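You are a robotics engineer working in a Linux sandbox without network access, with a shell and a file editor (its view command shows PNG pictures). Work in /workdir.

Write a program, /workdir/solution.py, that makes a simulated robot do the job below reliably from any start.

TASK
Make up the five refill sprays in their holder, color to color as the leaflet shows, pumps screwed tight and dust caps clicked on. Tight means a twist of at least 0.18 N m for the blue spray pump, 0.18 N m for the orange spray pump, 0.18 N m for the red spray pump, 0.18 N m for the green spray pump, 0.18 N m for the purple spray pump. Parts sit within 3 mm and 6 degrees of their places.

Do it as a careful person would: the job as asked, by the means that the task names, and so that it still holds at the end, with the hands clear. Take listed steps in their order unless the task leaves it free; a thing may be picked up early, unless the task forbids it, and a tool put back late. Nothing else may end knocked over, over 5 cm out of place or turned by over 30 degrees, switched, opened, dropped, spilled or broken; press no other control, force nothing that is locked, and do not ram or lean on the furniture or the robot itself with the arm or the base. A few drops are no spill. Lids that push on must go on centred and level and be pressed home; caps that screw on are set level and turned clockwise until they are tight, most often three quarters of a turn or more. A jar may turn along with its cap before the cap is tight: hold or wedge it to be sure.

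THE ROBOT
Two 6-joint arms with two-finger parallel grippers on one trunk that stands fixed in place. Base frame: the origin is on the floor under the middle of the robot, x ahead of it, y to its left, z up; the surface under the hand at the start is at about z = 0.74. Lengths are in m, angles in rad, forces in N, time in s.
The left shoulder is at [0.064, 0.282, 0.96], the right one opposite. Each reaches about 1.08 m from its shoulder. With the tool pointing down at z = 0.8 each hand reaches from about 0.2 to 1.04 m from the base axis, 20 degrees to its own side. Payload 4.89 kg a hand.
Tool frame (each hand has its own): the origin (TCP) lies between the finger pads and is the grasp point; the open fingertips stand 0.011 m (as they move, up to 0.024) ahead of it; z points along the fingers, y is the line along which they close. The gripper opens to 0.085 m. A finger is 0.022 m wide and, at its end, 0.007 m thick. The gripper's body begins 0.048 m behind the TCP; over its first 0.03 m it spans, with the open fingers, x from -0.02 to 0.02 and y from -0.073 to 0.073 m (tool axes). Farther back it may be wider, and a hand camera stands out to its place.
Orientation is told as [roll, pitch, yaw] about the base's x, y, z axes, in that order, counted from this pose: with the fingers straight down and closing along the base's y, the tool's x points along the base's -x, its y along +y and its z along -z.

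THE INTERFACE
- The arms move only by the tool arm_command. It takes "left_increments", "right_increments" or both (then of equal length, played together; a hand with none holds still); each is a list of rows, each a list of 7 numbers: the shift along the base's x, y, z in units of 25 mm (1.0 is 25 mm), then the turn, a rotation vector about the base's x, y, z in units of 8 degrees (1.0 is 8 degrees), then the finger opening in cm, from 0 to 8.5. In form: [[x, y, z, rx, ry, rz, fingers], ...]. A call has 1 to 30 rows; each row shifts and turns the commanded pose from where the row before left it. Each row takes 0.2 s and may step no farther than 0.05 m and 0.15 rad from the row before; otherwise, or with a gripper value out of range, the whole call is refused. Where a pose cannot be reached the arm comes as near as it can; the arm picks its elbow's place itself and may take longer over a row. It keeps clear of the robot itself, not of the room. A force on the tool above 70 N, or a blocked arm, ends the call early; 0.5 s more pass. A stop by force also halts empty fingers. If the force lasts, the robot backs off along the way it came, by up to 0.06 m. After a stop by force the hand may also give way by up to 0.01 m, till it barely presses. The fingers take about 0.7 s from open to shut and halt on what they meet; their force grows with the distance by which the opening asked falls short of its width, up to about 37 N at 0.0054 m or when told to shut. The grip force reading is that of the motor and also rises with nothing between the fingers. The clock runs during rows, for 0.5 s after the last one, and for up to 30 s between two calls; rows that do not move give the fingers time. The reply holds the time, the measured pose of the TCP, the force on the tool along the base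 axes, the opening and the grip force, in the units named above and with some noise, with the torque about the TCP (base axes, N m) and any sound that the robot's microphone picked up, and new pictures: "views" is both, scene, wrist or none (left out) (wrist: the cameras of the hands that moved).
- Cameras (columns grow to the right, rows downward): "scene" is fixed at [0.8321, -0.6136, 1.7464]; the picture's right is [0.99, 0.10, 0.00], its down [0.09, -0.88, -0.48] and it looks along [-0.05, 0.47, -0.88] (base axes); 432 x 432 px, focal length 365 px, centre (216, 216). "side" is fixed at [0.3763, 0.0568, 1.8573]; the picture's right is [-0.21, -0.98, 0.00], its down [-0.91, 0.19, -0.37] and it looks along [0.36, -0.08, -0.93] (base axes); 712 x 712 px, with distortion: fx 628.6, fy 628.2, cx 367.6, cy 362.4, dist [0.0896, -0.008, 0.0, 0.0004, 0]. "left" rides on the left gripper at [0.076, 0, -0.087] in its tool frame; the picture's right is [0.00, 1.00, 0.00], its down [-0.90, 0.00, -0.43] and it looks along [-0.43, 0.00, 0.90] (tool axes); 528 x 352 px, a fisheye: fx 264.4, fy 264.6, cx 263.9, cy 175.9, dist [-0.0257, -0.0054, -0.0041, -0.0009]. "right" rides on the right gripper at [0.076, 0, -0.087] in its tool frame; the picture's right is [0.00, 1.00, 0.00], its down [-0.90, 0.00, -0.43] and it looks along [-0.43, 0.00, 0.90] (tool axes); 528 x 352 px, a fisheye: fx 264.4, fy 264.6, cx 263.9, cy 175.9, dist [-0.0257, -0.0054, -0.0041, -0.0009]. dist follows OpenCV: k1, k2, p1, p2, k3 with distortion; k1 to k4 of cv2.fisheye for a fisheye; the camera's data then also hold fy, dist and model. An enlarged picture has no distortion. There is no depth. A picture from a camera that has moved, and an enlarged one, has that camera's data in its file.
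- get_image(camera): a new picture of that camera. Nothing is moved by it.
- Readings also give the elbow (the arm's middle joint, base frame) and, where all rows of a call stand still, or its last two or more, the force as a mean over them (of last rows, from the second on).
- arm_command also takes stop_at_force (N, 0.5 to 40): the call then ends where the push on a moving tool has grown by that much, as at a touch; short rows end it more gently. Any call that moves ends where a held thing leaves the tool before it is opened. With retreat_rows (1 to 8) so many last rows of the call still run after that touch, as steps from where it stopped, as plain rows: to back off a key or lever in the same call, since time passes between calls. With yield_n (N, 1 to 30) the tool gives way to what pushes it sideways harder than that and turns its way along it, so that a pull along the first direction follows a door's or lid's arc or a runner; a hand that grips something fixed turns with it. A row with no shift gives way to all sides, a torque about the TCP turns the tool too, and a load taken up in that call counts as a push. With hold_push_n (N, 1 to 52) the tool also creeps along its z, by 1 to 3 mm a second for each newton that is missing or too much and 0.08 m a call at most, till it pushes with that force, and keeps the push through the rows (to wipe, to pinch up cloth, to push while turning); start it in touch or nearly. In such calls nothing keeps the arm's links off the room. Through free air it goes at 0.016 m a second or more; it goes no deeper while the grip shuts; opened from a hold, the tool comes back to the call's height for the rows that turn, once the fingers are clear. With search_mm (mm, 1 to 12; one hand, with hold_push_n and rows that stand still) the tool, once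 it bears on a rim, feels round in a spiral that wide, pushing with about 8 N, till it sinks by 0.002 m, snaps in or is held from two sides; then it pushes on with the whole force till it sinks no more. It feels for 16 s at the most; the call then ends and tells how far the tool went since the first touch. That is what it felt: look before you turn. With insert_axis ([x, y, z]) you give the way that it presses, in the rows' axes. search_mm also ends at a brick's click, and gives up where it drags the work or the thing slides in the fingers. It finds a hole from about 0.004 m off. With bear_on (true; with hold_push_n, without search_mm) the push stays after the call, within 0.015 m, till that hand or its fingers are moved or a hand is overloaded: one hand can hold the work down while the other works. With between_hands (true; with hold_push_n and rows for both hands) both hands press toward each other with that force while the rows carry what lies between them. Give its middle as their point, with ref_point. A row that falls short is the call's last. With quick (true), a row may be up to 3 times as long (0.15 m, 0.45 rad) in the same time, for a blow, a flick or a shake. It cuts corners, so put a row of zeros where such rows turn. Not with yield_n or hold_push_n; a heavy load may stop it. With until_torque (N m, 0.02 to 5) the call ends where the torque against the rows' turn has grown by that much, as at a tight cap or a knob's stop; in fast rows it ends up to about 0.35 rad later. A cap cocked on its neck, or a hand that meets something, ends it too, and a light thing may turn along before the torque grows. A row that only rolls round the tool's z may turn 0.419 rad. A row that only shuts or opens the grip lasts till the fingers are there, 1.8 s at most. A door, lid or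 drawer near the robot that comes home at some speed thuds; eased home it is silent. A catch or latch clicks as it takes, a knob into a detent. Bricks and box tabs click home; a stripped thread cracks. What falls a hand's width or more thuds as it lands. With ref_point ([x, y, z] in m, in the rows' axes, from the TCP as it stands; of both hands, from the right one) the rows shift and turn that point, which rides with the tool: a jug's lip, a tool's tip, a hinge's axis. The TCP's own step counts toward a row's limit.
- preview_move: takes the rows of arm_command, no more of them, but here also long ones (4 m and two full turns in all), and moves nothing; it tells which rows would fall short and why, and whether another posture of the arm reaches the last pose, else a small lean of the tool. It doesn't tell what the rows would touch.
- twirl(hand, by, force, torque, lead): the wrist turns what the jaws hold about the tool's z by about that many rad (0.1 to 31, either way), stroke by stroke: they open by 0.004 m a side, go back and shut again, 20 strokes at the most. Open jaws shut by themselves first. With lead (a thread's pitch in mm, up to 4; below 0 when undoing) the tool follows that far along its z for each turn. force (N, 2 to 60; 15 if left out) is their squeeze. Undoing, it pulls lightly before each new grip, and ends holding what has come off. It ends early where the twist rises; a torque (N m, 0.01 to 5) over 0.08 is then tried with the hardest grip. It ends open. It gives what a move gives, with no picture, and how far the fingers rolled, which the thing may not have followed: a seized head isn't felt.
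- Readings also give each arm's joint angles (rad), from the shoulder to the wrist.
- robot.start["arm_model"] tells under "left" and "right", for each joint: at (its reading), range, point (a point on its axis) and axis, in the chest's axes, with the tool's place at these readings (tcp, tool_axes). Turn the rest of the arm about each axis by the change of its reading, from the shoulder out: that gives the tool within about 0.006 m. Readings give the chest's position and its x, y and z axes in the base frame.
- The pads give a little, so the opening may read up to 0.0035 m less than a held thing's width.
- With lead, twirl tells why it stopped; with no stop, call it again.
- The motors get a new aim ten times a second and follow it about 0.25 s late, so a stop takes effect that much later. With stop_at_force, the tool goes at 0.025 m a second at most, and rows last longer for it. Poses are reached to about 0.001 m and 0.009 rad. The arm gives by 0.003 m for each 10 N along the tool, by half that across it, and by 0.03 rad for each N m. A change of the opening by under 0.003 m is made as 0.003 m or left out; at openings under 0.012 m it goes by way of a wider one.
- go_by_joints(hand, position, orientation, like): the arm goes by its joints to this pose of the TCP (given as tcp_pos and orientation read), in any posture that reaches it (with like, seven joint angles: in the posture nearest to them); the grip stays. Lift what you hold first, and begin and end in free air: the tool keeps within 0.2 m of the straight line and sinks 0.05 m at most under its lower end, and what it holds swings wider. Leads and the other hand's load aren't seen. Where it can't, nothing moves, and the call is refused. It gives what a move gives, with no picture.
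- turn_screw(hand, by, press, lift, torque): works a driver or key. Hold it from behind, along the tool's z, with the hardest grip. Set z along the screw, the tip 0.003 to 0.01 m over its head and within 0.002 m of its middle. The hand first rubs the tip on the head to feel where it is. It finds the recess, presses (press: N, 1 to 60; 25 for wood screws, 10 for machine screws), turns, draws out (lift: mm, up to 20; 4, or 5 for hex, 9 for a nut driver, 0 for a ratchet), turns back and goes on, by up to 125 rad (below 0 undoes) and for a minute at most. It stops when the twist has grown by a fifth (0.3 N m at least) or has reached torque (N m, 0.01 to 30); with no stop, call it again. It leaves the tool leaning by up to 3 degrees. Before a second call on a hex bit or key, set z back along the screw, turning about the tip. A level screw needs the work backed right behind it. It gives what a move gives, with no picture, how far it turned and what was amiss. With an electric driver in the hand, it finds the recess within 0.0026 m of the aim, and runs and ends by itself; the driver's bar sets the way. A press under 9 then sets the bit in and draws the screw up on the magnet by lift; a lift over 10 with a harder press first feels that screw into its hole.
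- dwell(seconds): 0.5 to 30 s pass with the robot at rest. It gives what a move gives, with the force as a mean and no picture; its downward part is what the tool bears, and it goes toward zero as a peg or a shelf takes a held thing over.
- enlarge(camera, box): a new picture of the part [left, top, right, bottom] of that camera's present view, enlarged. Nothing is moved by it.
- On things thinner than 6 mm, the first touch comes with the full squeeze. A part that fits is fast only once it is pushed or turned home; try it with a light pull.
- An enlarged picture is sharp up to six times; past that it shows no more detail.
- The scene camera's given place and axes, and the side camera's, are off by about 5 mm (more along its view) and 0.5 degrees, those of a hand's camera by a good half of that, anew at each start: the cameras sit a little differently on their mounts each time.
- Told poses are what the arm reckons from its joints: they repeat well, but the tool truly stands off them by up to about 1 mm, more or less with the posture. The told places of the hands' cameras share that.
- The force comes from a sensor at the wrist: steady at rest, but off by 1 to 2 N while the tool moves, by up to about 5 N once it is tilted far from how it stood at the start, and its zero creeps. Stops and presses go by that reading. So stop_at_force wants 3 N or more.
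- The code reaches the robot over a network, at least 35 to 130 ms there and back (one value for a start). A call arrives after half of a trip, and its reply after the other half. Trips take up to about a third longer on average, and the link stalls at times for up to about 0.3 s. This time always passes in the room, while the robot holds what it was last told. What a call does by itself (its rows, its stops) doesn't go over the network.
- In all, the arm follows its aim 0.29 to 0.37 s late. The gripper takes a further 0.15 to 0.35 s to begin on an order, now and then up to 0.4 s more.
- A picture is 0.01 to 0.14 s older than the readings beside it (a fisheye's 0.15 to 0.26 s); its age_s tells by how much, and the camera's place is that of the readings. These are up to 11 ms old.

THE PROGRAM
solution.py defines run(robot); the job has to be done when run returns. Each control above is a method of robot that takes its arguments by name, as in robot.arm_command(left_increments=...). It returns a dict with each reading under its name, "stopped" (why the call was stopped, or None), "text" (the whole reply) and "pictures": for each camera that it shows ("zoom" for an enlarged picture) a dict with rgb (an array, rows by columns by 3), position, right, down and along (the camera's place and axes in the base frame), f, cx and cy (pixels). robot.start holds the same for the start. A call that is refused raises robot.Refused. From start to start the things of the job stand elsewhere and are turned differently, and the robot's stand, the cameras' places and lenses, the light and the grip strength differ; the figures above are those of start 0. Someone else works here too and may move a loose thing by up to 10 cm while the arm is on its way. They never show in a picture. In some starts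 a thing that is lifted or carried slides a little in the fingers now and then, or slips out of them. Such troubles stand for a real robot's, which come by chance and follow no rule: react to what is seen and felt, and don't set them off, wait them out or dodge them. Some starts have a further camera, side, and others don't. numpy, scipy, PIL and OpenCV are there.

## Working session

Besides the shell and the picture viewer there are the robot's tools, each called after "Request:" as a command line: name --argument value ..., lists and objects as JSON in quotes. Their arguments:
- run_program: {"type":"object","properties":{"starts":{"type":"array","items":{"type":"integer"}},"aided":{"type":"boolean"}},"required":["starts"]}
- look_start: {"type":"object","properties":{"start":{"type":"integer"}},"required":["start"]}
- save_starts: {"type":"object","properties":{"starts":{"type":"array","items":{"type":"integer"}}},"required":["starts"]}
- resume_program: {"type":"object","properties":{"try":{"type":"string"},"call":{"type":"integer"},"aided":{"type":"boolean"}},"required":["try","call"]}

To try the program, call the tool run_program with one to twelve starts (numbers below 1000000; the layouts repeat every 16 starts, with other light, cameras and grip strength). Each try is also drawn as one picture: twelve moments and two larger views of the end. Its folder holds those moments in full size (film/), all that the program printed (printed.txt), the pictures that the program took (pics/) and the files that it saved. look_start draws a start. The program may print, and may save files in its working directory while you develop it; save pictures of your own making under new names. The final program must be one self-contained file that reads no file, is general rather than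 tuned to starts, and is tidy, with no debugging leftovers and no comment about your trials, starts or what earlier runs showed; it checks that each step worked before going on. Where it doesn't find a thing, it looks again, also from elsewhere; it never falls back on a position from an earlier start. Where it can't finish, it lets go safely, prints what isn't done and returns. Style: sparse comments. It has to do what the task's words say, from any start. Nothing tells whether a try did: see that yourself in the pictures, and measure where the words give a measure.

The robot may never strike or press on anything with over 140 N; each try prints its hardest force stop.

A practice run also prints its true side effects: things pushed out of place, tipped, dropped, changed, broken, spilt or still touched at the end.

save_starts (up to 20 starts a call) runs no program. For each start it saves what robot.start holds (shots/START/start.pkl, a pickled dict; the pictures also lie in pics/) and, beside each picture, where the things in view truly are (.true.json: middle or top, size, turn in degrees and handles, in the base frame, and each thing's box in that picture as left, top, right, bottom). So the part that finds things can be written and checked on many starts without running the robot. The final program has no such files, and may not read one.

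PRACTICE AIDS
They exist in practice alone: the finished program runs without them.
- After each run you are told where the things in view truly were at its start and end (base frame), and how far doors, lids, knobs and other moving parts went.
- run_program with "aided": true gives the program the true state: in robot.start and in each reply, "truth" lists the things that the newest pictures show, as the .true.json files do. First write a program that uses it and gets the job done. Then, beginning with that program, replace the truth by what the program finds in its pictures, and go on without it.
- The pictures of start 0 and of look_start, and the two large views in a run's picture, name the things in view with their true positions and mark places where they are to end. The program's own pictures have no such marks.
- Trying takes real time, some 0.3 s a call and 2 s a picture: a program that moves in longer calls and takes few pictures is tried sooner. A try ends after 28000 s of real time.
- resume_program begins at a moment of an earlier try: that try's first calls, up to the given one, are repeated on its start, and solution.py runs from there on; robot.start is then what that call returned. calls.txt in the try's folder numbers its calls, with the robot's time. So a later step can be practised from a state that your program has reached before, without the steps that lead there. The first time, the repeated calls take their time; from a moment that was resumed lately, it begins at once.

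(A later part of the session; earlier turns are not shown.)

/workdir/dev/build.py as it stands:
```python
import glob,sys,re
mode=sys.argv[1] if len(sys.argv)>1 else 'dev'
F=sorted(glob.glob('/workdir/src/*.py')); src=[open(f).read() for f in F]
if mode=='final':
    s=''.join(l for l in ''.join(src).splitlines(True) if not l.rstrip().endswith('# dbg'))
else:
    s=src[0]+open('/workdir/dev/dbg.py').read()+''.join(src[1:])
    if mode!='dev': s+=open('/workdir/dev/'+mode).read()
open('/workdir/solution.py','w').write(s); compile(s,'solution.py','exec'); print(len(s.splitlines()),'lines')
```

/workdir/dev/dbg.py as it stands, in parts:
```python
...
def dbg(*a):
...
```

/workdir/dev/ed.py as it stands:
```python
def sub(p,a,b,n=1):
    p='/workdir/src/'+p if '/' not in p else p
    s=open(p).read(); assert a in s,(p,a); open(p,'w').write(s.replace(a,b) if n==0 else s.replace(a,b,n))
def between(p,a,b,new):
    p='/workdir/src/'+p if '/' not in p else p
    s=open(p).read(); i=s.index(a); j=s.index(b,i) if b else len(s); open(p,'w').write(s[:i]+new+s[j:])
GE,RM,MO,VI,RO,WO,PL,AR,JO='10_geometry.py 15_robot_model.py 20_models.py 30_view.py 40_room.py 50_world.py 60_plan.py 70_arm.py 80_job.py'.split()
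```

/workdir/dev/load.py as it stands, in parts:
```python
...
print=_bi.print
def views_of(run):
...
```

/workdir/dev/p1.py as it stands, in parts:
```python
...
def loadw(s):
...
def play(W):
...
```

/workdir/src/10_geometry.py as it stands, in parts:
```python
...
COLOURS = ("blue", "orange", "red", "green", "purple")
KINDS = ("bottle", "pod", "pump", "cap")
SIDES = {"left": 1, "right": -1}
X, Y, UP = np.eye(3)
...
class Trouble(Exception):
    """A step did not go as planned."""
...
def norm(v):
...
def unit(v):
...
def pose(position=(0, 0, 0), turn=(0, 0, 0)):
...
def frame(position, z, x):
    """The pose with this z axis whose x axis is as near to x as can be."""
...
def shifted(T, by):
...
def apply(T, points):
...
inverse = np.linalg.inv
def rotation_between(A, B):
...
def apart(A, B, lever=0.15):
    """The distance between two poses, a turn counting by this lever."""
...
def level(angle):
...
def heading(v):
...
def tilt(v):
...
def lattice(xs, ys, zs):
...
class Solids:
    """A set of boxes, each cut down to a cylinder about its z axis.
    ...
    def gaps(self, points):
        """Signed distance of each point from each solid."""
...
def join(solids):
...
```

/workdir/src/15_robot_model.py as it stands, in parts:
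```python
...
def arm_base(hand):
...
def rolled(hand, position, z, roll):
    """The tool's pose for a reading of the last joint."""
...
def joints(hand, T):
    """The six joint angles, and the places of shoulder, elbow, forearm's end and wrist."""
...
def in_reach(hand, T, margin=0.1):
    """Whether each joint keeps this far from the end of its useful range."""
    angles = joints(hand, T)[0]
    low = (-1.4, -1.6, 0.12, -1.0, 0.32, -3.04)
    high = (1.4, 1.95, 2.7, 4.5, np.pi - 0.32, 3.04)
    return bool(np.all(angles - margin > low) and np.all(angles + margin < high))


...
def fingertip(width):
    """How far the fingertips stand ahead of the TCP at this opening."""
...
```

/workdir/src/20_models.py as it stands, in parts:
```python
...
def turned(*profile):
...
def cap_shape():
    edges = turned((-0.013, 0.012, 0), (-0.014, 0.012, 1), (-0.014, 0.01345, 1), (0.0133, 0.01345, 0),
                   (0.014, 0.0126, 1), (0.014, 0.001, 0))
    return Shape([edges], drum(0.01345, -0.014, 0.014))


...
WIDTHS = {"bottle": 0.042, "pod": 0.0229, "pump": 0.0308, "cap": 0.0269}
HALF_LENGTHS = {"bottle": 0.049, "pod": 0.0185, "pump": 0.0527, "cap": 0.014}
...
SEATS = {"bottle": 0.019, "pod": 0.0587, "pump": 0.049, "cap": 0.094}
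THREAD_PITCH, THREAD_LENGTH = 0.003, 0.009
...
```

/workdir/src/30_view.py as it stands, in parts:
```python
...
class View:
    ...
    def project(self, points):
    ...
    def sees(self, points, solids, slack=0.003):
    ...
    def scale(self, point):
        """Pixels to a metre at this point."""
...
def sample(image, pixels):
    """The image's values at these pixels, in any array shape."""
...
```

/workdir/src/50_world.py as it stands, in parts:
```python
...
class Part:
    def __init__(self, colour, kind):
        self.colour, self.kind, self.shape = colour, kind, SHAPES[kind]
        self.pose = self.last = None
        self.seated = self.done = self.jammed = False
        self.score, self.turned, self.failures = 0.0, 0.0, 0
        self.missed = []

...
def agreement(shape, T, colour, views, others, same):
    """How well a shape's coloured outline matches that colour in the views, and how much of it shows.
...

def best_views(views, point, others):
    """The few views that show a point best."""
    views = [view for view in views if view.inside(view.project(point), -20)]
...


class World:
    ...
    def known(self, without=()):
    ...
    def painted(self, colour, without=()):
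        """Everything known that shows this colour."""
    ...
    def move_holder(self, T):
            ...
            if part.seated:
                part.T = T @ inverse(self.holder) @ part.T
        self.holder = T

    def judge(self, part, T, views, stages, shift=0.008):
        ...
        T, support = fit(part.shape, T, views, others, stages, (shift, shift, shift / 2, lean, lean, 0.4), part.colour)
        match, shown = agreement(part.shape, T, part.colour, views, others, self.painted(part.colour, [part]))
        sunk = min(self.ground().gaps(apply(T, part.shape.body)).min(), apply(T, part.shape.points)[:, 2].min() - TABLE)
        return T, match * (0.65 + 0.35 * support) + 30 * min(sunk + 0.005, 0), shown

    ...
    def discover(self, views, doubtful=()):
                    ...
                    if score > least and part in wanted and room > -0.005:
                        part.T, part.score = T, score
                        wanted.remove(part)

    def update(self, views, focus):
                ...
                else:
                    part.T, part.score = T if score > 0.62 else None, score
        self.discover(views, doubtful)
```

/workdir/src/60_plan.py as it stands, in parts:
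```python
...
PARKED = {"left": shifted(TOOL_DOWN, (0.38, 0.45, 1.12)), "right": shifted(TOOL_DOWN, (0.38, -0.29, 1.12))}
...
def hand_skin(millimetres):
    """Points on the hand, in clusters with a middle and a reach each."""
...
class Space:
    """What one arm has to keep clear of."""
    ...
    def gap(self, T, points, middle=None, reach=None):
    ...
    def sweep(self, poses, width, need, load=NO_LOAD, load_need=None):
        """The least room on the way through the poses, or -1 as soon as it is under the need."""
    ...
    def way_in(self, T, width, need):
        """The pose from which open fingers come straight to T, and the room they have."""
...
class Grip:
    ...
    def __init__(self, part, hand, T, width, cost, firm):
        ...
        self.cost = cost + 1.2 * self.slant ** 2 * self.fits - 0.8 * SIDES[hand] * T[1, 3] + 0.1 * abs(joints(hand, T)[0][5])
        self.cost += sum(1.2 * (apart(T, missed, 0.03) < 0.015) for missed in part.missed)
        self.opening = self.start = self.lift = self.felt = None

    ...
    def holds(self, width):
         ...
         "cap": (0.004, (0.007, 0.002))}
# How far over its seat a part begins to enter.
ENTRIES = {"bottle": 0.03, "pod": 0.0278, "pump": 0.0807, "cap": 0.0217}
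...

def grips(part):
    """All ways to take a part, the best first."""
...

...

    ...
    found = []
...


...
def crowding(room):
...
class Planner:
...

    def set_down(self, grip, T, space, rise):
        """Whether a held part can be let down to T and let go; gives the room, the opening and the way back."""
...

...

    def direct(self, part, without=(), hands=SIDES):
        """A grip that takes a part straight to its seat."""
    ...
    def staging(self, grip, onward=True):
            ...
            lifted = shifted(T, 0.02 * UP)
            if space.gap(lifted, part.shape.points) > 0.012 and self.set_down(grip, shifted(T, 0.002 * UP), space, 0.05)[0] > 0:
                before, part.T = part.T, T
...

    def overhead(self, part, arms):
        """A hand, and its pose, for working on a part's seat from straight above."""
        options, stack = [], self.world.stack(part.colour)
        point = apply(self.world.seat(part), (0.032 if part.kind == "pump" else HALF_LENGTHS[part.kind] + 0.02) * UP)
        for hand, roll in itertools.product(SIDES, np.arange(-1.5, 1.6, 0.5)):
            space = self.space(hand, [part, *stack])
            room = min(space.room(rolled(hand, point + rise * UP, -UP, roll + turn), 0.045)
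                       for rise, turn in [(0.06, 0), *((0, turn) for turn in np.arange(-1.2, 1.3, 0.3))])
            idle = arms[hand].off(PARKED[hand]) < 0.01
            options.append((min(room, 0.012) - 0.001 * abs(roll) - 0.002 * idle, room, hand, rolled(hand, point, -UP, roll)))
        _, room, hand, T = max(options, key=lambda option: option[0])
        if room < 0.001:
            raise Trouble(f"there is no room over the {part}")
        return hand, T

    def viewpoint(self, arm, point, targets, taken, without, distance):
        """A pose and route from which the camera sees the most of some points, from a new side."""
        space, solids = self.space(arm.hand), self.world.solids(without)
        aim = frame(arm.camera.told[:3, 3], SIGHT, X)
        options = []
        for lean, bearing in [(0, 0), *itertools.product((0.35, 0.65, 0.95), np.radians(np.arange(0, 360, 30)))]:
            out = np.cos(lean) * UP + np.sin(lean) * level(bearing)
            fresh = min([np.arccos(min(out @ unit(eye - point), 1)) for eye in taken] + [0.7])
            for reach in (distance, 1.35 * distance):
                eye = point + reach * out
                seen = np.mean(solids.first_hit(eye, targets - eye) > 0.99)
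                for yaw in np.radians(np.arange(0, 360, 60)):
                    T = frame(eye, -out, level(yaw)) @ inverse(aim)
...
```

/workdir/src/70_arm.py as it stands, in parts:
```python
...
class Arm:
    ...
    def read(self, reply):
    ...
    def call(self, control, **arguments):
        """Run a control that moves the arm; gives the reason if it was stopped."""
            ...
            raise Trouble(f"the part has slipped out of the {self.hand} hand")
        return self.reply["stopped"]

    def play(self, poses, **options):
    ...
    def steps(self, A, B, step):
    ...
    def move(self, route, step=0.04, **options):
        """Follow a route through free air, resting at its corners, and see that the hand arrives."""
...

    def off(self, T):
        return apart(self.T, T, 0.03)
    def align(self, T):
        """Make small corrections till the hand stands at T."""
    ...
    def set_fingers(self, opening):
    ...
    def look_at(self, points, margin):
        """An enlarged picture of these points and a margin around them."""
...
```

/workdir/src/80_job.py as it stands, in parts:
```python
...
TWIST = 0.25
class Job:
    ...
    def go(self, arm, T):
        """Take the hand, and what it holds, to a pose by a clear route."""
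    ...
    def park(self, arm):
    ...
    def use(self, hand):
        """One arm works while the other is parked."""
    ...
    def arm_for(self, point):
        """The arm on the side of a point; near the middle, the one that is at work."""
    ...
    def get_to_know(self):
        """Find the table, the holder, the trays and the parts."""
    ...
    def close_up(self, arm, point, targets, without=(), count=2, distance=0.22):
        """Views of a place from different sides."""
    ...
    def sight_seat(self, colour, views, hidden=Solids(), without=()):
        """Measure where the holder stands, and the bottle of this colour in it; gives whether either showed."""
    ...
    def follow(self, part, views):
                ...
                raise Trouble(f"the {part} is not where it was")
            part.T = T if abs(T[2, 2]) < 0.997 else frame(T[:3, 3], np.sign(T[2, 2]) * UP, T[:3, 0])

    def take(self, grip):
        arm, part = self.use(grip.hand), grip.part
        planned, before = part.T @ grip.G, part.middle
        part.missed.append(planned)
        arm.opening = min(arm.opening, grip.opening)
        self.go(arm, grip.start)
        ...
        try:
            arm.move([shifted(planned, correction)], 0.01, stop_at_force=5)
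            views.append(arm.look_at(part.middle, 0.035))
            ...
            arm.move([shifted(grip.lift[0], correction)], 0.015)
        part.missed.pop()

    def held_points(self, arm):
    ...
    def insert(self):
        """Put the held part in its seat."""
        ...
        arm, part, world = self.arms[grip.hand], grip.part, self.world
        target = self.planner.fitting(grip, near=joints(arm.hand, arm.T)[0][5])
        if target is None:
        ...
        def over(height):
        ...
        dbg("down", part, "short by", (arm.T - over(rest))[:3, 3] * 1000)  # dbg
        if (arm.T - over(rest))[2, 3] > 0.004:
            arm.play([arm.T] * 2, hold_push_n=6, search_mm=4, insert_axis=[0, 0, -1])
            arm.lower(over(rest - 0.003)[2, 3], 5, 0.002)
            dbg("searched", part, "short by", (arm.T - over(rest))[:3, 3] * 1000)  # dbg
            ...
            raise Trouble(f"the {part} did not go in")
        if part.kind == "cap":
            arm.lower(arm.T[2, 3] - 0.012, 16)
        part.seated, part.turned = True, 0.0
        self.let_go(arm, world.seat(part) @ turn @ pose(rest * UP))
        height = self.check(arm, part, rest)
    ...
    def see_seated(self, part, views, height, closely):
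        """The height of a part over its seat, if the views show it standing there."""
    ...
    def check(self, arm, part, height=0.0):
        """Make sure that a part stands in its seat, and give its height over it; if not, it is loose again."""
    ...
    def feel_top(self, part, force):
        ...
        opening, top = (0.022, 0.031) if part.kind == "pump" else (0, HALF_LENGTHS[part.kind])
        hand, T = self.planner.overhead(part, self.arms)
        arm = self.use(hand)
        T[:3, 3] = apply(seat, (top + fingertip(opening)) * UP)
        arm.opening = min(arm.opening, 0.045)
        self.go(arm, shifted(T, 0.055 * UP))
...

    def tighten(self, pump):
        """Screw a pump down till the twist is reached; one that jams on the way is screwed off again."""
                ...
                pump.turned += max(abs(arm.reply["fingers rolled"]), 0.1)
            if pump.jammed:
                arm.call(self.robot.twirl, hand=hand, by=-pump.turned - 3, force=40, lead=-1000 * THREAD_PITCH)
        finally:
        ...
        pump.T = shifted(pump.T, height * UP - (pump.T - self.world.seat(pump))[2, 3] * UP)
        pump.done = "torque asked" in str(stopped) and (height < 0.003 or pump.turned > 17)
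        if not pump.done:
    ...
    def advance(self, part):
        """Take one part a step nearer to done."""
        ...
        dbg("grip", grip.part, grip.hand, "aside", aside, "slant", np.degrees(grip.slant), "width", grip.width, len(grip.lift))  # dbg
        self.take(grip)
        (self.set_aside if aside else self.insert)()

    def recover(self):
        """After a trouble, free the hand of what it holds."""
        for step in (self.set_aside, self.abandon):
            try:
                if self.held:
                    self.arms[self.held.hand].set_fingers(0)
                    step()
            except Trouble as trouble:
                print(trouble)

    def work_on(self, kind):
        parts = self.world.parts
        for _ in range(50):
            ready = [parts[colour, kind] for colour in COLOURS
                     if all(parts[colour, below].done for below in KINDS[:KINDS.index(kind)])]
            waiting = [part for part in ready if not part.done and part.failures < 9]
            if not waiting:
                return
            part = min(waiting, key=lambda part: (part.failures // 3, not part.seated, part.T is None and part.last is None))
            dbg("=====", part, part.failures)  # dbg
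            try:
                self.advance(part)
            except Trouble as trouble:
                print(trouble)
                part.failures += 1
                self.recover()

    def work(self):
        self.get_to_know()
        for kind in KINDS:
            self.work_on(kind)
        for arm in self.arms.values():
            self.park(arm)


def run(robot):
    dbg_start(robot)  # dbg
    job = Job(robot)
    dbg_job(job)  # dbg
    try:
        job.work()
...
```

```bash
cd /workdir; export OMP_NUM_THREADS=1 OPENBLAS_NUM_THREADS=1; cp -r src /tmp/src_015; cat > /tmp/e1.py <<'E'
import sys; sys.path.insert(0,'dev')
from ed import *
sub(RM,"return bool(np.all(angles - margin > low) and np.all(angles + margin < high))",
 "return bool(np.all(angles - margin * np.array([1, 1, 2.5, 1, 1, 1]) > low) and np.all(angles + margin < high))")
sub(MO,"turned((-0.013, 0.012, 0), (-0.014, 0.012, 1), (-0.014, 0.01345, 1)","turned((-0.013, 0.0105, 0), (-0.014, 0.0105, 1), (-0.014, 0.01345, 1)")
sub(WO,'''def best_views(''','''def open_end_down(T, views, others):
    """A cap's pose, reversed if the views show that its dark opening is at the other end."""
    ring, evidence = np.array([level(angle) for angle in np.arange(12) * np.pi / 6]), 0.0
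    for view, end in itertools.product(views, (-1, 1)):
        face = end * HALF_LENGTHS["cap"] * UP
        facing = end * T[:3, 2] @ unit(view.eye - apply(T, face))
        inner, rim = (apply(T, face + radius * ring) for radius in (0.005, 0.012))
        if facing > 0.25 and view.sees(np.vstack([inner, rim]), others).mean() > 0.8:
            dark, light = (np.median(sample(view.smooth, view.project(p)).sum(1)) + 8 for p in (inner, rim))
            evidence -= end * facing * view.scale(T[:3, 3]) * np.clip(np.log(light / dark) - 0.27, -0.2, 0.4)
    return T if evidence >= 0 else T @ pose(turn=np.pi * X)


def best_views(''')
sub(WO,'''        match, shown = agreement(part.shape, T, part.colour, views, others, self.painted(part.colour, [part]))
''','''        if part.kind == "cap":
            T = open_end_down(T, views, others)
        match, shown = agreement(part.shape, T, part.colour, views, others, self.painted(part.colour, [part]))
''')
sub(WO,"self.score, self.turned, self.failures = 0.0, 0.0, 0","self.turned, self.failures = 0.0, 0\n        self.score = 0.0  # dbg")
sub(WO,"                        part.T, part.score = T, score\n","                        part.T = T\n                        part.score = score  # dbg\n")
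sub(WO,"                    part.T, part.score = T if score > 0.62 else None, score\n","                    part.T = T if score > 0.62 else None\n                    part.score = score  # dbg\n")

sub(PL,"        self.cost += sum(1.2 * (apart(T, missed, 0.03) < 0.015) for missed in part.missed)\n",
"""        self.planned = T
        for missed in part.missed:
            self.cost += 1.2 * (apart(T, missed.planned, 0.03) < 0.015)
            self.cost += 0.3 * (hand == missed.hand and abs(self.slant - missed.slant) < 0.1)
""")
between(PL,"    def set_down(","    def direct(",'''    def set_down(self, grip, T, space, rise, need=0.003):
        """The room there is to lower a held part to T, let go and draw back; below zero if under the need."""
        tool = T @ grip.G
        back, room = space.way_in(tool, max(grip.width + 0.009, 0.014), need)
        return room if back is None else min(room, space.sweep([tool, shifted(tool, rise * UP)], grip.width, need))

    def fitting(self, grip, without=(), roll=None):
        """The best pose of a held part in its seat, of those that differ by a turn about its axis.

        Roll is that of a hand that has the part already; less room will do for it.
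        """
        part, world = grip.part, self.world
        margin, need = (0.1, 0.003) if roll is None else (0.04, 0.0005)
        stack, seat, rise = world.stack(part.colour), world.seat(part), ENTRIES[part.kind] + 0.03
        space = self.space(grip.hand, [part, *stack, *without])
        loose = join(other.solids for other in world.known([part, *without]) if not other.seated)
        column = lattice(0, 0, np.arange(0, rise, 0.01))[:, None] + apply(seat, part.shape.points)
        if loose.gaps(column.reshape(-1, 3)).min(initial=1) < 0:
            return None
        own = Space(grip.hand, join(other.solids for other in stack))
        options = []
        for yaw in np.radians(np.arange(0, 360, 90 if part.kind == "bottle" else 15)):
            T = seat @ pose(turn=yaw * UP)
            angles = joints(grip.hand, T @ grip.G)[0]
            if all(in_reach(grip.hand, shifted(T @ grip.G, height * UP), margin) for height in (0, rise)):
                options.append((0.1 * abs(angles[5] - (roll or 0)) + 0.3 * abs(angles[4] - np.pi / 2), T))
        best, least = None, np.inf
        for cost, T in sorted(options, key=lambda option: option[0]):
            if cost < least and min(own.gap(T @ grip.G, *c) for c in hand_skin(round(grip.width * 1000))) > need - 0.0055:
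                room = self.set_down(grip, T, space, rise, need)
                if room > 0 and cost + crowding(room - 0.004) < least:
                    best, least = T, cost + crowding(room - 0.004)
        return best

''')
sub(PL,"space, 0.05)[0] > 0:","space, 0.05) > 0:")
between(PL,"    def overhead(","    def viewpoint(",'''    def overhead(self, part, arms):
        """A hand and its orientation for working on a part's seat from above; it leans only for a far seat."""
        point = apply(self.world.seat(part), (0.02 if part.kind == "pump" else HALF_LENGTHS[part.kind] + 0.008) * UP)
        spaces = {hand: self.space(hand, [part, *self.world.stack(part.colour)]) for hand in SIDES}
        best, most = None, 0.0
        for lean in (0, 0.2, 0.3, 0.4, 0.5, 0.6):
            turns = np.linspace(-1, 1, 9) * (SWING if lean else 1.2) * (part.kind == "pump")
            for hand, space in spaces.items():
                if lean:
                    aims = [frame(0 * UP, np.sin(lean) * level(heading(point - arm_base(hand)) + aside) - np.cos(lean) * UP, top)
                            for aside in (0, -0.3, 0.3, -0.6, 0.6) for top in (UP, -UP)]
                else:
                    aims = [shifted(rolled(hand, point, -UP, roll), -point) for roll in np.arange(-1.5, 1.6, 0.5)]
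                for aim in aims:
                    poses = [over_point(point + rise * UP, aim, turn) for rise, turn in [(0.06, 0), *((0, t) for t in turns)]]
                    room = min(space.room(T, 0.045) for T in poses)
                    merit = (min(room, 0.012) + 0.004 - 0.001 * abs(joints(hand, poses[0])[0][5])
                             - 0.002 * (arms[hand].off(PARKED[hand]) < 0.01))
                    if room > 0.001 and merit > most:
                        best, most = (hand, aim), merit
            if most > 0.005:
                break
        if not best:
            raise Trouble(f"there is no room over the {part}")
        return best

''')
sub(PL,'''def grips(part):''','''def over_point(point, aim, turn=0.0, offset=(0, 0, 0.0135)):
    """The tool's pose with this offset of it on a point, aimed so and then turned about the upright."""
    return pose(point, turn * UP) @ aim @ pose(-np.array(offset))


def grips(part):''')
sub(PL,'''# How far over its seat a part begins''','''# How far a leaning hand swings to each side as it screws.
SWING = 0.7
# How far over its seat a part begins''')

sub(AR,'''        return self.reply["stopped"]
''','''        return self.reply["stopped"] and self.reply["stopped"].split(";")[0]
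''')
sub(AR,'''    def off(self, T):''','''    def twist(self, point):
        """The torque on the tool about the upright through a point."""
        return (self.reply[f"{self.hand}_moment"] + np.cross(self.T[:3, 3] - point, self.reply[f"{self.hand}_force"]))[2]

    def off(self, T):''')

sub(JO,'''            part.T = T if abs(T[2, 2]) < 0.997 else frame(T[:3, 3], np.sign(T[2, 2]) * UP, T[:3, 0])
''','''            reversed_ = T[:3, 2] @ part.T[:3, 2] < 0
            part.T = T if abs(T[2, 2]) < 0.997 else frame(T[:3, 3], np.sign(T[2, 2]) * UP, T[:3, 0])
            if reversed_:
                raise Trouble(f"the {part} lies the other way round")
''')
sub(JO,'''        planned, before = part.T @ grip.G, part.middle
        part.missed.append(planned)
''','''        before = part.middle
''')
sub(JO,"arm.move([shifted(planned, correction)], 0.01, stop_at_force=5)","arm.move([shifted(grip.planned, correction)], 0.01, stop_at_force=5)")
sub(JO,"        part.missed.pop()\n","")
sub(JO,'''        self.take(grip)
        (self.set_aside if aside else self.insert)()
''','''        grip.part.missed.append(grip)
        self.take(grip)
        (self.set_aside if aside else self.insert)()
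        grip.part.missed.pop()
''')
sub(JO,"near=joints(arm.hand, arm.T)[0][5]","roll=joints(arm.hand, arm.T)[0][5]")
sub(JO,'''        if (arm.T - over(rest))[2, 3] > 0.004:
            arm.play([arm.T] * 2, hold_push_n=6, search_mm=4, insert_axis=[0, 0, -1])
''','''        before = np.inf
        while 0.004 < (arm.T - over(rest))[2, 3] < before - 0.002:
            before = (arm.T - over(rest))[2, 3]
            arm.play([arm.T] * 2, hold_push_n=6, search_mm=4, insert_axis=[0, 0, -1])
''')
sub(JO,'''        hand, T = self.planner.overhead(part, self.arms)
        arm = self.use(hand)
        T[:3, 3] = apply(seat, (top + fingertip(opening)) * UP)
''','''        hand, aim = self.planner.overhead(part, self.arms)
        arm = self.use(hand)
        lowest = (-0.011 * np.sign(round(aim[2, 0], 2)), 0, fingertip(opening))
        T = over_point(apply(seat, top * UP), aim, offset=lowest)
''')
between(JO,"    def tighten(","        if pump.jammed:\n            pump.T, pump.seated, pump.jammed",'''    def collar(self, pump):
        """Where a pump is held while it is screwed."""
        height = max(THREAD_LENGTH - pump.turned * THREAD_PITCH / (2 * np.pi), 0)
        return apply(self.world.seat(pump), (0.02 + height) * UP)

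    def screw(self, arm, pump, aim, way):
        """Turn a pump some way on (1) or off (-1); gives whether the twist was reached.

        An upright hand twirls it; a leaning one swings about its axis.
        """
        if tilt(-aim[:3, 2]) < 0.1:
            stopped = arm.call(self.robot.twirl, hand=arm.hand, by=6.3 * way, force=30, lead=1000 * THREAD_PITCH * way,
                               **({"torque": TWIST} if way > 0 else {}))
            pump.turned += way * max(abs(arm.reply["fingers rolled"]), 0.5)
            return "torque asked" in str(stopped)
        point = self.collar(pump)
        arm.set_fingers(0.045)
        now = rotation_between(aim, arm.T)[2]
        if arm.play([over_point(point, aim, turn) for turn in np.linspace(now, way * SWING, 14)], stop_at_force=10):
            raise Trouble(f"the hand cannot swing about the {pump}")
        arm.align(over_point(point, aim, way * SWING))
        arm.set_fingers(0)
        arm.play([arm.T] * 3)
        slack, start = arm.twist(point), arm.T
        stopped = arm.play([over_point(point - way * turn * THREAD_PITCH / (2 * np.pi) * UP, aim, way * (SWING - turn))
                            for turn in np.linspace(0, 2 * SWING, 31)[1:]], until_torque=TWIST if way > 0 else 1.0)
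        pump.turned += way * max(norm(rotation_between(start, arm.T)), 0.5)
        dbg("stroke", pump, pump.turned, stopped, slack, arm.twist(point))  # dbg
        return bool(stopped) and arm.twist(point) - slack > TWIST - 0.04

    def tighten(self, pump):
        """Screw a pump down till the twist is reached; one that jams on the way is screwed off again."""
        hand, aim = self.planner.overhead(pump, self.arms)
        arm, seat, tight = self.use(hand), self.world.seat(pump), False
        arm.opening = min(arm.opening, 0.045)
        self.go(arm, over_point(self.collar(pump) + 0.05 * UP, aim))
        arm.set_fingers(0.045)
        self.sight_seat(pump.colour, [arm.look_at(pump.middle, 0.075)])
        arm.align(over_point(self.collar(pump) + 0.03 * UP, aim))
        try:
            arm.move([over_point(self.collar(pump), aim)], 0.01, stop_at_force=5)
            arm.set_fingers(0)
            if abs(arm.width - WIDTHS["pump"]) > 0.003:
                pump.T, pump.seated = None, False
                raise Trouble(f"the {pump} is not on its bottle")
            while pump.jammed and pump.turned > -3:
                self.screw(arm, pump, aim, -1)
            while not (pump.jammed or tight) and pump.turned < 35:
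                tight = self.screw(arm, pump, aim, 1)
        finally:
            arm.set_fingers(0.045)
            arm.move([shifted(arm.T, 0.055 * UP)], 0.012)
''')
sub(JO,'''pump.done = "torque asked" in str(stopped) and (height''','''pump.done = tight and (height''')
between(JO,"    def recover(","def run(",'''    def recover(self):
        """After a trouble, free the hand of what it holds."""
        for step in (self.set_aside, self.abandon):
            try:
                if self.held:
                    arm = self.arms[self.held.hand]
                    arm.set_fingers(0)
                    (step if self.held.holds(arm.width) else self.abandon)()
            except Trouble as trouble:
                print(trouble)

    def work_on(self, kind):
        """Seat all parts of one kind, from the holder's far end on."""
        parts = self.world.parts
        for _ in range(50):
            ready = [parts[colour, kind] for colour in COLOURS[::-1 if self.world.holder[0, 0] > 0.2 else 1]
                     if all(parts[colour, below].done for below in KINDS[:KINDS.index(kind)])]
            waiting = [part for part in ready if not part.done and part.failures < 9]
            if not waiting:
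                return
            part = min(waiting, key=lambda part: (part.failures // 3, not part.seated, part.T is None and part.last is None))
            dbg("=====", part, part.failures)  # dbg
            try:
                self.advance(part)
            except Trouble as trouble:
                print(trouble)
                part.failures += 1
                self.recover()

    def review(self):
        """Look over the finished sprays once more."""
        world = self.world
        caps = [part for part in world.known() if part.kind == "cap" and part.done]
        point = apply(world.holder, SEATS["cap"] * UP)
        arm = self.arm_for(point)
        views = self.close_up(arm, point, apply(world.holder, lattice((-0.14, 0, 0.14), 0, (0, 0.11))), caps, 2, 0.28)
        self.sight_seat(COLOURS[0], views)
        for cap in caps:
            height = self.see_seated(cap, views, 0, False)
            cap.done = (self.check(arm, cap) if height is None else height) < 0.002

    def work(self):
        self.get_to_know()
        for _ in range(3):
            for kind in KINDS:
                self.work_on(kind)
            try:
                self.review()
            except Trouble as trouble:
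                print(trouble)
                continue
            if all(part.done for part in self.world.parts.values()):
                break
        for arm in self.arms.values():
            self.park(arm)


''')
E
python /tmp/e1.py && python dev/build.py && cat > dev/resume.py <<'E'
# python dev/resume.py 015_start12 302 [x_extra.py]: build a solution that carries on from the state saved at that view
from load import *
import base64,subprocess,zlib
e=[e for e in views_of(sys.argv[1]) if e['n']>=int(sys.argv[2])][0]
blob=base64.b64encode(zlib.compress(pickle.dumps(e['state'],2))).decode()
print('state of call',e['n'],'held',e['state']['held'] is not None)
open('dev/x_resume.py','w').write('''
import base64,zlib
def _restore(self):
    d=_pk.loads(zlib.decompress(base64.b64decode(%r))); W=self.world
    W.table=d['table']; W.holder=d['holder']; W.leaflet=d['leaflet']; W.trays=[(a,Solids(b,c)) for a,b,c in d['trays']]
    for k,T in d['parts'].items():
        p=W.parts[k]; p.T=T; p.seated,p.done,p.failures,p.score=d['flags'][k]; p.failures=0
    for h,a in self.arms.items():
        a.camera.told,a.camera.error,a.camera.gains,a.camera.bias=d['cams'][h]; a.read(self.robot.start)
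Job.get_to_know=_restore
'''%blob+(open('dev/'+sys.argv[3]).read() if len(sys.argv)>3 else ''))
subprocess.run(['python','dev/build.py','x_resume.py'])
E
cat > dev/q3.py <<'E'
from p1 import *
class A:
    def off(self,T): return 0
for s,dx in ((12,0),(12,.03),(12,.06),(5,.12),(10,.1),(15,.06)):
    W=loadw(s); W.holder=shifted(W.holder,dx*X); P=Planner(W); o=[]
    for k in KINDS:
        for c in COLOURS[::-1 if W.holder[0,0]>.2 else 1]:
            p=W.parts[c,k]; p.T=W.seat(p); p.seated=True
            if k in('pump','cap'):
                try: h,aim=P.overhead(p,{'left':A(),'right':A()}); o.append('%s %s%.1f'%(str(p)[:3]+k[0],h[0],tilt(-aim[:3,2])))
                except Trouble as t: o.append('%s NONE'%p)
    print(s,dx,*o)
E
time python dev/q3.py
```

```text
2200 lines
12 0 blup r0.2 orap l0.0 redp l0.0 grep l0.0 purp l0.0 bluc l0.3 orac l0.2 redc l0.0 grec l0.0 purc l0.0
12 0.03 blup l0.4 orap l0.2 redp l0.0 grep l0.0 purp r0.0 bluc l0.4 orac r0.2 redc l0.0 grec l0.0 purc l0.0
12 0.06 blup r0.5 orap l0.2 redp l0.0 grep l0.0 purp l0.0 bluc l0.5 orac r0.3 redc l0.0 grec l0.0 purc l0.0
5 0.12 purple pump NONE grep r0.2 redp r0.0 orap r0.0 blup l0.0 purc r0.3 grec r0.2 redc r0.0 orac r0.0 bluc l0.0
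10 0.1 purp l0.3 grep l0.3 redp r0.2 orap r0.0 blup r0.0 purc l0.3 grec l0.3 redc l0.2 orac r0.0 bluc r0.0
15 0.06 blup l0.0 orap l0.0 redp l0.2 grep r0.2 purp r0.0 bluc l0.0 orac l0.2 redc l0.2 grec r0.2 purc r0.2
real	0m13.280s
user	0m12.794s
sys	0m0.484s
```

```bash
cd /workdir; export OMP_NUM_THREADS=1 OPENBLAS_NUM_THREADS=1; cat > dev/x_one.py <<'E'

def _work(self):
    self.get_to_know()
    p=self.world.parts['blue','pump']; p.seated=True
    self.tighten(p); print('done',p.done,p.turned)
Job.work=_work
E
python dev/resume.py 015_start12 302 x_one.py
```

```text
2216 lines
state of call 302 held False
```

Request:
resume_program --try "015_start12" --call 302

```text
start 12: the program ran to its end; ended at 1351 s after 375 calls; force stops 0; side effects: none; picture: runs/016_start12/film.png
truly, at the start (base frame, m): bottle holder middle [0.795, 0.052, 0.76], turned 153.0 degrees; blue refill bottle middle [0.94, 0.318, 0.793], turned -90.0 degrees; blue refill pod middle [0.794, 0.39, 0.762], turned -90.0 degrees; orange refill bottle middle [0.88, 0.576, 0.789], turned -91.0 degrees; orange refill pod middle [0.754, 0.342, 0.762], turned -33.0 degrees; red refill bottle middle [0.704, -0.113, 0.789], turned 61.0 degrees; red refill pod middle [0.772, 0.232, 0.758], turned 45.0 degrees; green refill bottle middle [1.061, 0.333, 0.789], turned 136.0 degrees; green refill pod middle [0.811, -0.285, 0.762], turned -164.0 degrees; purple refill bottle middle [0.946, -0.24, 0.793], turned -176.0 degrees; purple refill pod middle [0.794, -0.22, 0.762], turned -90.0 degrees; blue spray pump middle [0.974, 0.537, 0.755], turned 91.0 degrees; blue dust cap middle [0.652, 0.473, 0.754], turned -120.0 degrees; orange spray pump middle [0.897, 0.236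, 0.755], turned -112.0 degrees; orange dust cap middle [0.714, 0.237, 0.754], turned -92.0 degrees; red spray pump middle [0.88, 0.381, 0.759], turned 10.0 degrees
truly, at the end (base frame, m): bottle holder middle [0.795, 0.051, 0.76], turned 153.0 degrees; blue refill bottle middle [0.913, -0.017, 0.799], turned -117.0 degrees; blue refill pod middle [0.912, -0.018, 0.838], turned 31.0 degrees; orange refill bottle middle [0.852, 0.013, 0.799], turned -117.0 degrees; orange refill pod middle [0.851, 0.012, 0.838], turned -50.0 degrees; red refill bottle middle [0.791, 0.045, 0.799], turned 63.0 degrees; red refill pod middle [0.79, 0.045, 0.838], turned 36.0 degrees; green refill bottle middle [0.731, 0.074, 0.799], turned 153.0 degrees; green refill pod middle [0.731, 0.074, 0.838], turned -132.0 degrees; purple refill bottle middle [0.67, 0.106, 0.799], turned 153.0 degrees; purple refill pod middle [0.669, 0.106, 0.838], turned -62.0 degrees; blue spray pump middle [0.913, -0.017, 0.829], turned -161.0 degrees; blue dust cap middle [0.652, 0.473, 0.754], turned -120.0 degrees; orange spray pump middle [0.897, 0.236, 0.755], turned -112.0 degrees; orange dust cap middle [0.714, 0.237, 0.754], turned -92.0 degrees; red spray pump middle [0.879, 0.384, 0.759], turned 99.0 degrees
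the blue pump is not screwed tight
Not done: blue pump, orange pump, red pump, green pump, purple pump, blue cap, orange cap, red cap, green cap, purple cap
```

```bash
cd /workdir; cut -c1-260 runs/016_start12/dbg.txt | head -70; grep -n until_torque runs/016_start12/moves.txt | cut -c1-170 | sed -n '1,4p;12,20p'
```

```text
[1 599s]   reply l [0.8661, 0.0245, 0.9008] F [0.8, 1.5, 1.3] w 0.040 {'4.42 times; it has an f, cx and cy of its own': ''}
[2 599s]   reply r [0.3793, -0.2905, 1.1176] F [0.5, 0.0, -0.9] w 0.032 {'4.42 times; it has an f, cx and cy of its own': ''}
[2 599s]   reply l [0.8661, 0.0245, 0.9008] F [0.8, 1.5, 1.3] w 0.040 {'4.42 times; it has an f, cx and cy of its own': ''}
[2 599s]   reply r [0.3793, -0.2905, 1.1176] F [0.5, 0.0, -0.9] w 0.032 {'4.42 times; it has an f, cx and cy of its own': ''}
[6 611s] holder [-0.464 -0.773 -0.281] [-0.     0.     0.002] 0.995 True
[6 611s] bottle [-0.172  0.055  0.003] 0.860
[19 640s] stroke blue pump 1.394 None 0.010 0.068
[26 659s] stroke blue pump 2.788 None 0.042 0.058
[34 679s] stroke blue pump 4.186 None -0.000 0.040
[42 699s] stroke blue pump 5.582 None 0.011 0.059
[50 719s] stroke blue pump 6.969 None 0.021 0.069
[58 739s] stroke blue pump 8.364 None 0.031 0.071
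[66 758s] stroke blue pump 9.754 None 0.032 0.068
[74 778s] stroke blue pump 11.154 None 0.042 0.069
[82 798s] stroke blue pump 12.544 None 0.034 0.048
[90 818s] stroke blue pump 13.938 None 0.030 0.061
[98 839s] stroke blue pump 15.327 None 0.041 0.081
[106 859s] stroke blue pump 16.718 None 0.043 0.065
[114 879s] stroke blue pump 18.110 None 0.010 0.039
[122 897s]   reply r [0.91, -0.0184, 0.86] F [0.7, 0.1, -0.3] w 0.030 {'stopped': 'stopped in row 21 (right hand): the torque grew by the amount asked'}
[122 897s] stroke blue pump 19.010 stopped in row 21 (right hand): the torque grew by the amount asked 0.033 0.050
[130 911s]   reply r [0.9108, -0.0204, 0.8594] F [0.1, -0.4, 0.3] w 0.031 {'stopped': 'stopped in row 4 (right hand): the torque grew by the amount asked'}
[130 911s] stroke blue pump 19.510 stopped in row 4 (right hand): the torque grew by the amount asked 0.051 0.041
[138 925s]   reply r [0.9113, -0.0207, 0.8593] F [0.1, -0.3, -0.8] w 0.030 {'stopped': 'stopped in row 3 (right hand): the torque grew by the amount asked'}
[138 925s] stroke blue pump 20.010 stopped in row 3 (right hand): the torque grew by the amount asked 0.043 0.021
[146 940s]   reply r [0.9111, -0.02, 0.859] F [0.3, -0.1, -0.9] w 0.030 {'stopped': 'stopped in row 3 (right hand): the torque grew by the amount asked'}
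[146 940s] stroke blue pump 20.510 stopped in row 3 (right hand): the torque grew by the amount asked 0.041 0.031
[154 954s]   reply r [0.9112, -0.0204, 0.8601] F [0.8, 0.4, -0.8] w 0.030 {'stopped': 'stopped in row 3 (right hand): the torque grew by the amount asked'}
[154 954s] stroke blue pump 21.010 stopped in row 3 (right hand): the torque grew by the amount asked 0.032 0.012
[162 969s]   reply r [0.9109, -0.0204, 0.8597] F [0.4, -0.5, -0.7] w 0.030 {'stopped': 'stopped in row 4 (right hand): the torque grew by the amount asked'}
[162 969s] stroke blue pump 21.510 stopped in row 4 (right hand): the torque grew by the amount asked 0.032 0.042
[170 983s]   reply r [0.9106, -0.0205, 0.8597] F [0.7, -0.6, -0.6] w 0.030 {'stopped': 'stopped in row 3 (right hand): the torque grew by the amount asked'}
[170 983s] stroke blue pump 22.010 stopped in row 3 (right hand): the torque grew by the amount asked 0.010 0.043
[175 993s]   reply r [0.9105, -0.0204, 0.8597] F [0.7, 0.1, -0.1] w 0.030 {'stopped': 'stopped in row 3 (right hand): the torque grew by the amount asked'}
[175 993s] stroke blue pump 22.510 stopped in row 3 (right hand): the torque grew by the amount asked 0.023 0.011
[183 1007s]   reply r [0.9108, -0.0204, 0.8599] F [0.6, 0.5, -0.1] w 0.030 {'stopped': 'stopped in row 3 (right hand): the torque grew by the amount asked'}
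[183 1007s] stroke blue pump 23.010 stopped in row 3 (right hand): the torque grew by the amount asked 0.002 0.021
[191 1021s]   reply r [0.9109, -0.0202, 0.8603] F [-0.1, 0.1, -0.1] w 0.030 {'stopped': 'stopped in row 3 (right hand): the torque grew by the amount asked'}
[191 1021s] stroke blue pump 23.510 stopped in row 3 (right hand): the torque grew by the amount asked 0.000 0.020
[199 1035s]   reply r [0.9107, -0.0201, 0.8599] F [0.6, 0.5, -0.5] w 0.030 {'stopped': 'stopped in row 3 (right hand): the torque grew by the amount asked'}
[199 1035s] stroke blue pump 24.010 stopped in row 3 (right hand): the torque grew by the amount asked 0.021 0.001
[207 1050s]   reply r [0.9111, -0.0207, 0.86] F [0.6, -0.4, -0.2] w 0.030 {'stopped': 'stopped in row 3 (right hand): the torque grew by the amount asked'}
[207 1050s] stroke blue pump 24.510 stopped in row 3 (right hand): the torque grew by the amount asked 0.022 0.032
[215 1064s]   reply r [0.9113, -0.0204, 0.8604] F [0.8, 0.0, -0.7] w 0.030 {'stopped': 'stopped in row 3 (right hand): the torque grew by the amount asked'}
[215 1064s] stroke blue pump 25.010 stopped in row 3 (right hand): the torque grew by the amount asked 0.022 0.022
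[223 1078s]   reply r [0.9104, -0.0209, 0.8599] F [0.6, 0.0, -0.5] w 0.030 {'stopped': 'stopped in row 4 (right hand): the torque grew by the amount asked'}
[223 1078s] stroke blue pump 25.510 stopped in row 4 (right hand): the torque grew by the amount asked 0.010 0.012
[231 1093s]   reply r [0.9115, -0.0201, 0.86] F [-0.1, 0.0, -0.6] w 0.030 {'stopped': 'stopped in row 3 (right hand): the torque grew by the amount asked'}
[231 1093s] stroke blue pump 26.010 stopped in row 3 (right hand): the torque grew by the amount asked 0.023 -0.000
[239 1107s]   reply r [0.9111, -0.0207, 0.8597] F [0.4, 0.2, 0.0] w 0.030 {'stopped': 'stopped in row 4 (right hand): the torque grew by the amount asked'}
[239 1107s] stroke blue pump 26.510 stopped in row 4 (right hand): the torque grew by the amount asked 0.021 0.011
[247 1121s]   reply r [0.9107, -0.0203, 0.8601] F [0.6, -0.1, -0.6] w 0.030 {'stopped': 'stopped in row 3 (right hand): the torque grew by the amount asked'}
[247 1121s] stroke blue pump 27.010 stopped in row 3 (right hand): the torque grew by the amount asked 0.011 0.022
[255 1135s]   reply r [0.911, -0.0203, 0.86] F [0.4, -0.4, -0.5] w 0.030 {'stopped': 'stopped in row 3 (right hand): the torque grew by the amount asked'}
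[255 1135s] stroke blue pump 27.510 stopped in row 3 (right hand): the torque grew by the amount asked 0.021 0.031
[263 1150s]   reply r [0.9112, -0.0201, 0.8602] F [0.5, -0.3, -0.9] w 0.030 {'stopped': 'stopped in row 4 (right hand): the torque grew by the amount asked'}
[263 1150s] stroke blue pump 28.010 stopped in row 4 (right hand): the torque grew by the amount asked 0.021 0.011
[271 1164s]   reply r [0.9112, -0.0204, 0.8591] F [0.5, 0.0, -1.3] w 0.030 {'stopped': 'stopped in row 3 (right hand): the torque grew by the amount asked'}
[271 1164s] stroke blue pump 28.510 stopped in row 3 (right hand): the torque grew by the amount asked 0.021 0.031
[279 1178s]   reply r [0.9109, -0.0206, 0.8596] F [0.0, 0.1, -0.2] w 0.030 {'stopped': 'stopped in row 3 (right hand): the torque grew by the amount asked'}
[279 1178s] stroke blue pump 29.010 stopped in row 3 (right hand): the torque grew by the amount asked 0.010 0.020
[284 1188s]   reply r [0.911, -0.0201, 0.8597] F [0.5, 0.2, -0.7] w 0.030 {'stopped': 'stopped in row 3 (right hand): the torque grew by the amount asked'}
[284 1188s] stroke blue pump 29.510 stopped in row 3 (right hand): the torque grew by the amount asked 0.021 0.021
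[292 1202s]   reply r [0.911, -0.0198, 0.8593] F [0.2, 0.0, -0.5] w 0.030 {'stopped': 'stopped in row 4 (right hand): the torque grew by the amount asked'}
[292 1202s] stroke blue pump 30.010 stopped in row 4 (right hand): the torque grew by the amount asked 0.020 0.010
[300 1217s]   reply r [0.9106, -0.0204, 0.8595] F [0.4, 0.0, -0.7] w 0.030 {'stopped': 'stopped in row 3 (right hand): the torque grew by the amount asked'}
[300 1217s] stroke blue pump 30.510 stopped in row 3 (right hand): the torque grew by the amount asked 0.010 0.031
[308 1231s]   reply r [0.9114, -0.0204, 0.8599] F [-0.3, 0.1, -1.0] w 0.030 {'stopped': 'stopped in row 3 (right hand): the torque grew by the amount asked'}
[308 1231s] stroke blue pump 31.010 stopped in row 3 (right hand): the torque grew by the amount asked -0.000 0.019
[316 1246s]   reply r [0.9114, -0.0198, 0.8594] F [0.4, 0.3, -0.7] w 0.030 {'stopped': 'stopped in row 3 (right hand): the torque grew by the amount asked'}
20:19 640.5 r [0.9092, -0.0172, 0.8683] [0.0, -0.203, -0.255] F [1.2, 0.5, 0.3] M [0.39, 0.12, 0.07] w 0.0307 q6 0.572 {'until_torque': 0.25, 'call': 'arm_command'} {}
27:26 659.0 r [0.9097, -0.0171, 0.8677] [0.004, -0.206, -0.255] F [0.8, 0.6, -0.1] M [0.21, 0.18, 0.06] w 0.0304 q6 0.572 {'until_torque': 0.25, 'call': 'arm_command'} {}
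35:34 679.0 r [0.9096, -0.0172, 0.867] [0.001, -0.201, -0.258] F [0.8, -0.1, 0.2] M [0.29, 0.17, 0.04] w 0.0304 q6 0.576 {'until_torque': 0.25, 'call': 'arm_command'} {}
43:42 698.8 r [0.9099, -0.0167, 0.8667] [0.004, -0.203, -0.258] F [1.7, -0.7, 0.1] M [0.2, -0.02, 0.06] w 0.0307 q6 0.576 {'until_torque': 0.25, 'call': 'arm_command'} {}
107:106 859.0 r [0.9094, -0.0172, 0.8617] [0.0, -0.202, -0.252] F [1.7, 1.2, -0.1] M [0.29, 0.04, 0.07] w 0.0307 q6 0.571 {'until_torque': 0.25, 'call': 'arm_command'} {}
115:114 878.8 r [0.91, -0.0179, 0.8602] [0.009, -0.202, -0.256] F [1.6, 0.5, -0.7] M [0.17, 0.03, 0.04] w 0.0307 q6 0.571 {'until_torque': 0.25, 'call': 'arm_command'} {}
123:122 896.9 r [0.91, -0.0184, 0.86] [0.005, -0.201, 0.236] F [0.7, 0.1, -0.3] M [0.12, 0.14, 0.05] w 0.03 q6 0.065 {'until_torque': 0.25, 'call': 'arm_command'} {'stopp
131:130 911.2 r [0.9108, -0.0204, 0.8594] [-0.002, -0.201, 1.064] F [0.1, -0.4, 0.3] M [0.07, 0.09, 0.04] w 0.0307 q6 -0.796 {'until_torque': 0.25, 'call': 'arm_command'}
139:138 925.4 r [0.9113, -0.0207, 0.8593] [-0.002, -0.199, 1.096] F [0.1, -0.3, -0.8] M [0.03, 0.02, 0.02] w 0.0304 q6 -0.829 {'until_torque': 0.25, 'call': 'arm_command'
147:146 939.8 r [0.9111, -0.02, 0.859] [0.0, -0.201, 1.109] F [0.3, -0.1, -0.9] M [0.03, 0.03, 0.03] w 0.0304 q6 -0.841 {'until_torque': 0.25, 'call': 'arm_command'} {'st
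155:154 954.1 r [0.9112, -0.0204, 0.8601] [-0.002, -0.201, 1.096] F [0.8, 0.4, -0.8] M [-0.03, 0.1, 0.01] w 0.0304 q6 -0.827 {'until_torque': 0.25, 'call': 'arm_command'}
163:162 968.8 r [0.9109, -0.0204, 0.8597] [-0.002, -0.202, 1.098] F [0.4, -0.5, -0.7] M [0.1, 0.04, 0.04] w 0.0304 q6 -0.829 {'until_torque': 0.25, 'call': 'arm_command'}
171:170 983.0 r [0.9106, -0.0205, 0.8597] [-0.005, -0.203, 1.098] F [0.7, -0.6, -0.6] M [0.1, 0.08, 0.04] w 0.0304 q6 -0.829 {'until_torque': 0.25, 'call': 'arm_command'}
```

```bash
cd /workdir; export OMP_NUM_THREADS=1 OPENBLAS_NUM_THREADS=1; cat > /tmp/e2.py <<'E'
import sys; sys.path.insert(0,'dev')
from ed import *
between(AR,"    def twist(","    def off(","")
between(JO,"        arm.play([arm.T] * 3)\n        slack","    def tighten(",'''        start = arm.T
        stopped = arm.play([over_point(point - way * turn * THREAD_PITCH / (2 * np.pi) * UP, aim, way * (SWING - turn))
                            for turn in np.linspace(0, 2 * SWING, 31)[1:]], until_torque=TWIST if way > 0 else 1.0)
        angle = norm(rotation_between(start, arm.T))
        pump.turned += way * max(angle, 0.5)
        dbg("stroke", pump, pump.turned, stopped)  # dbg
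        return "torque" in str(stopped) and angle < 0.3

''')
sub(JO,"        An upright hand twirls it; a leaning one swings about its axis.\n","        An upright hand twirls it. A leaning one swings about its axis, and trusts the twist only\n        when a fresh grip meets it at once.\n")
E
python /tmp/e2.py
cat > dev/x_drop.py <<'E'

_rng = np.random.default_rng(int(abs(_tm.time() * 1000)) % 100000)
_go = Job.go
_DROPS = dict(left=5)
def _dropping_go(self, arm, T):
    g = self.held
    if g and g.hand == arm.hand and _DROPS['left'] > 0 and _rng.random() < dict(bottle=.22, pod=.25, pump=.15, cap=.3)[g.part.kind] and not getattr(g.part, '_dropped', 0):
        route = self.planner.space(arm.hand, [g.part]).route(arm.T, T, g.width, g.load)
        if route:
            poses = []
            for A, B in zip([arm.T, *route], route): poses += arm.steps(A, B, .03)
            arm.play(poses[:1 + int(_rng.random() * len(poses))] )
            _DROPS['left'] -= 1; g.part._dropped = 1
            dbg('PRACTICE DROP', g.part, apply(arm.T @ inverse(g.G), [0, 0, 0]))
            arm.set_fingers(g.width + .012)
            raise Trouble('practice drop of the %s' % g.part)
    return _go(self, arm, T)
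Job.go = _dropping_go
E
python dev/build.py x_drop.py
```

```text
2215 lines
```

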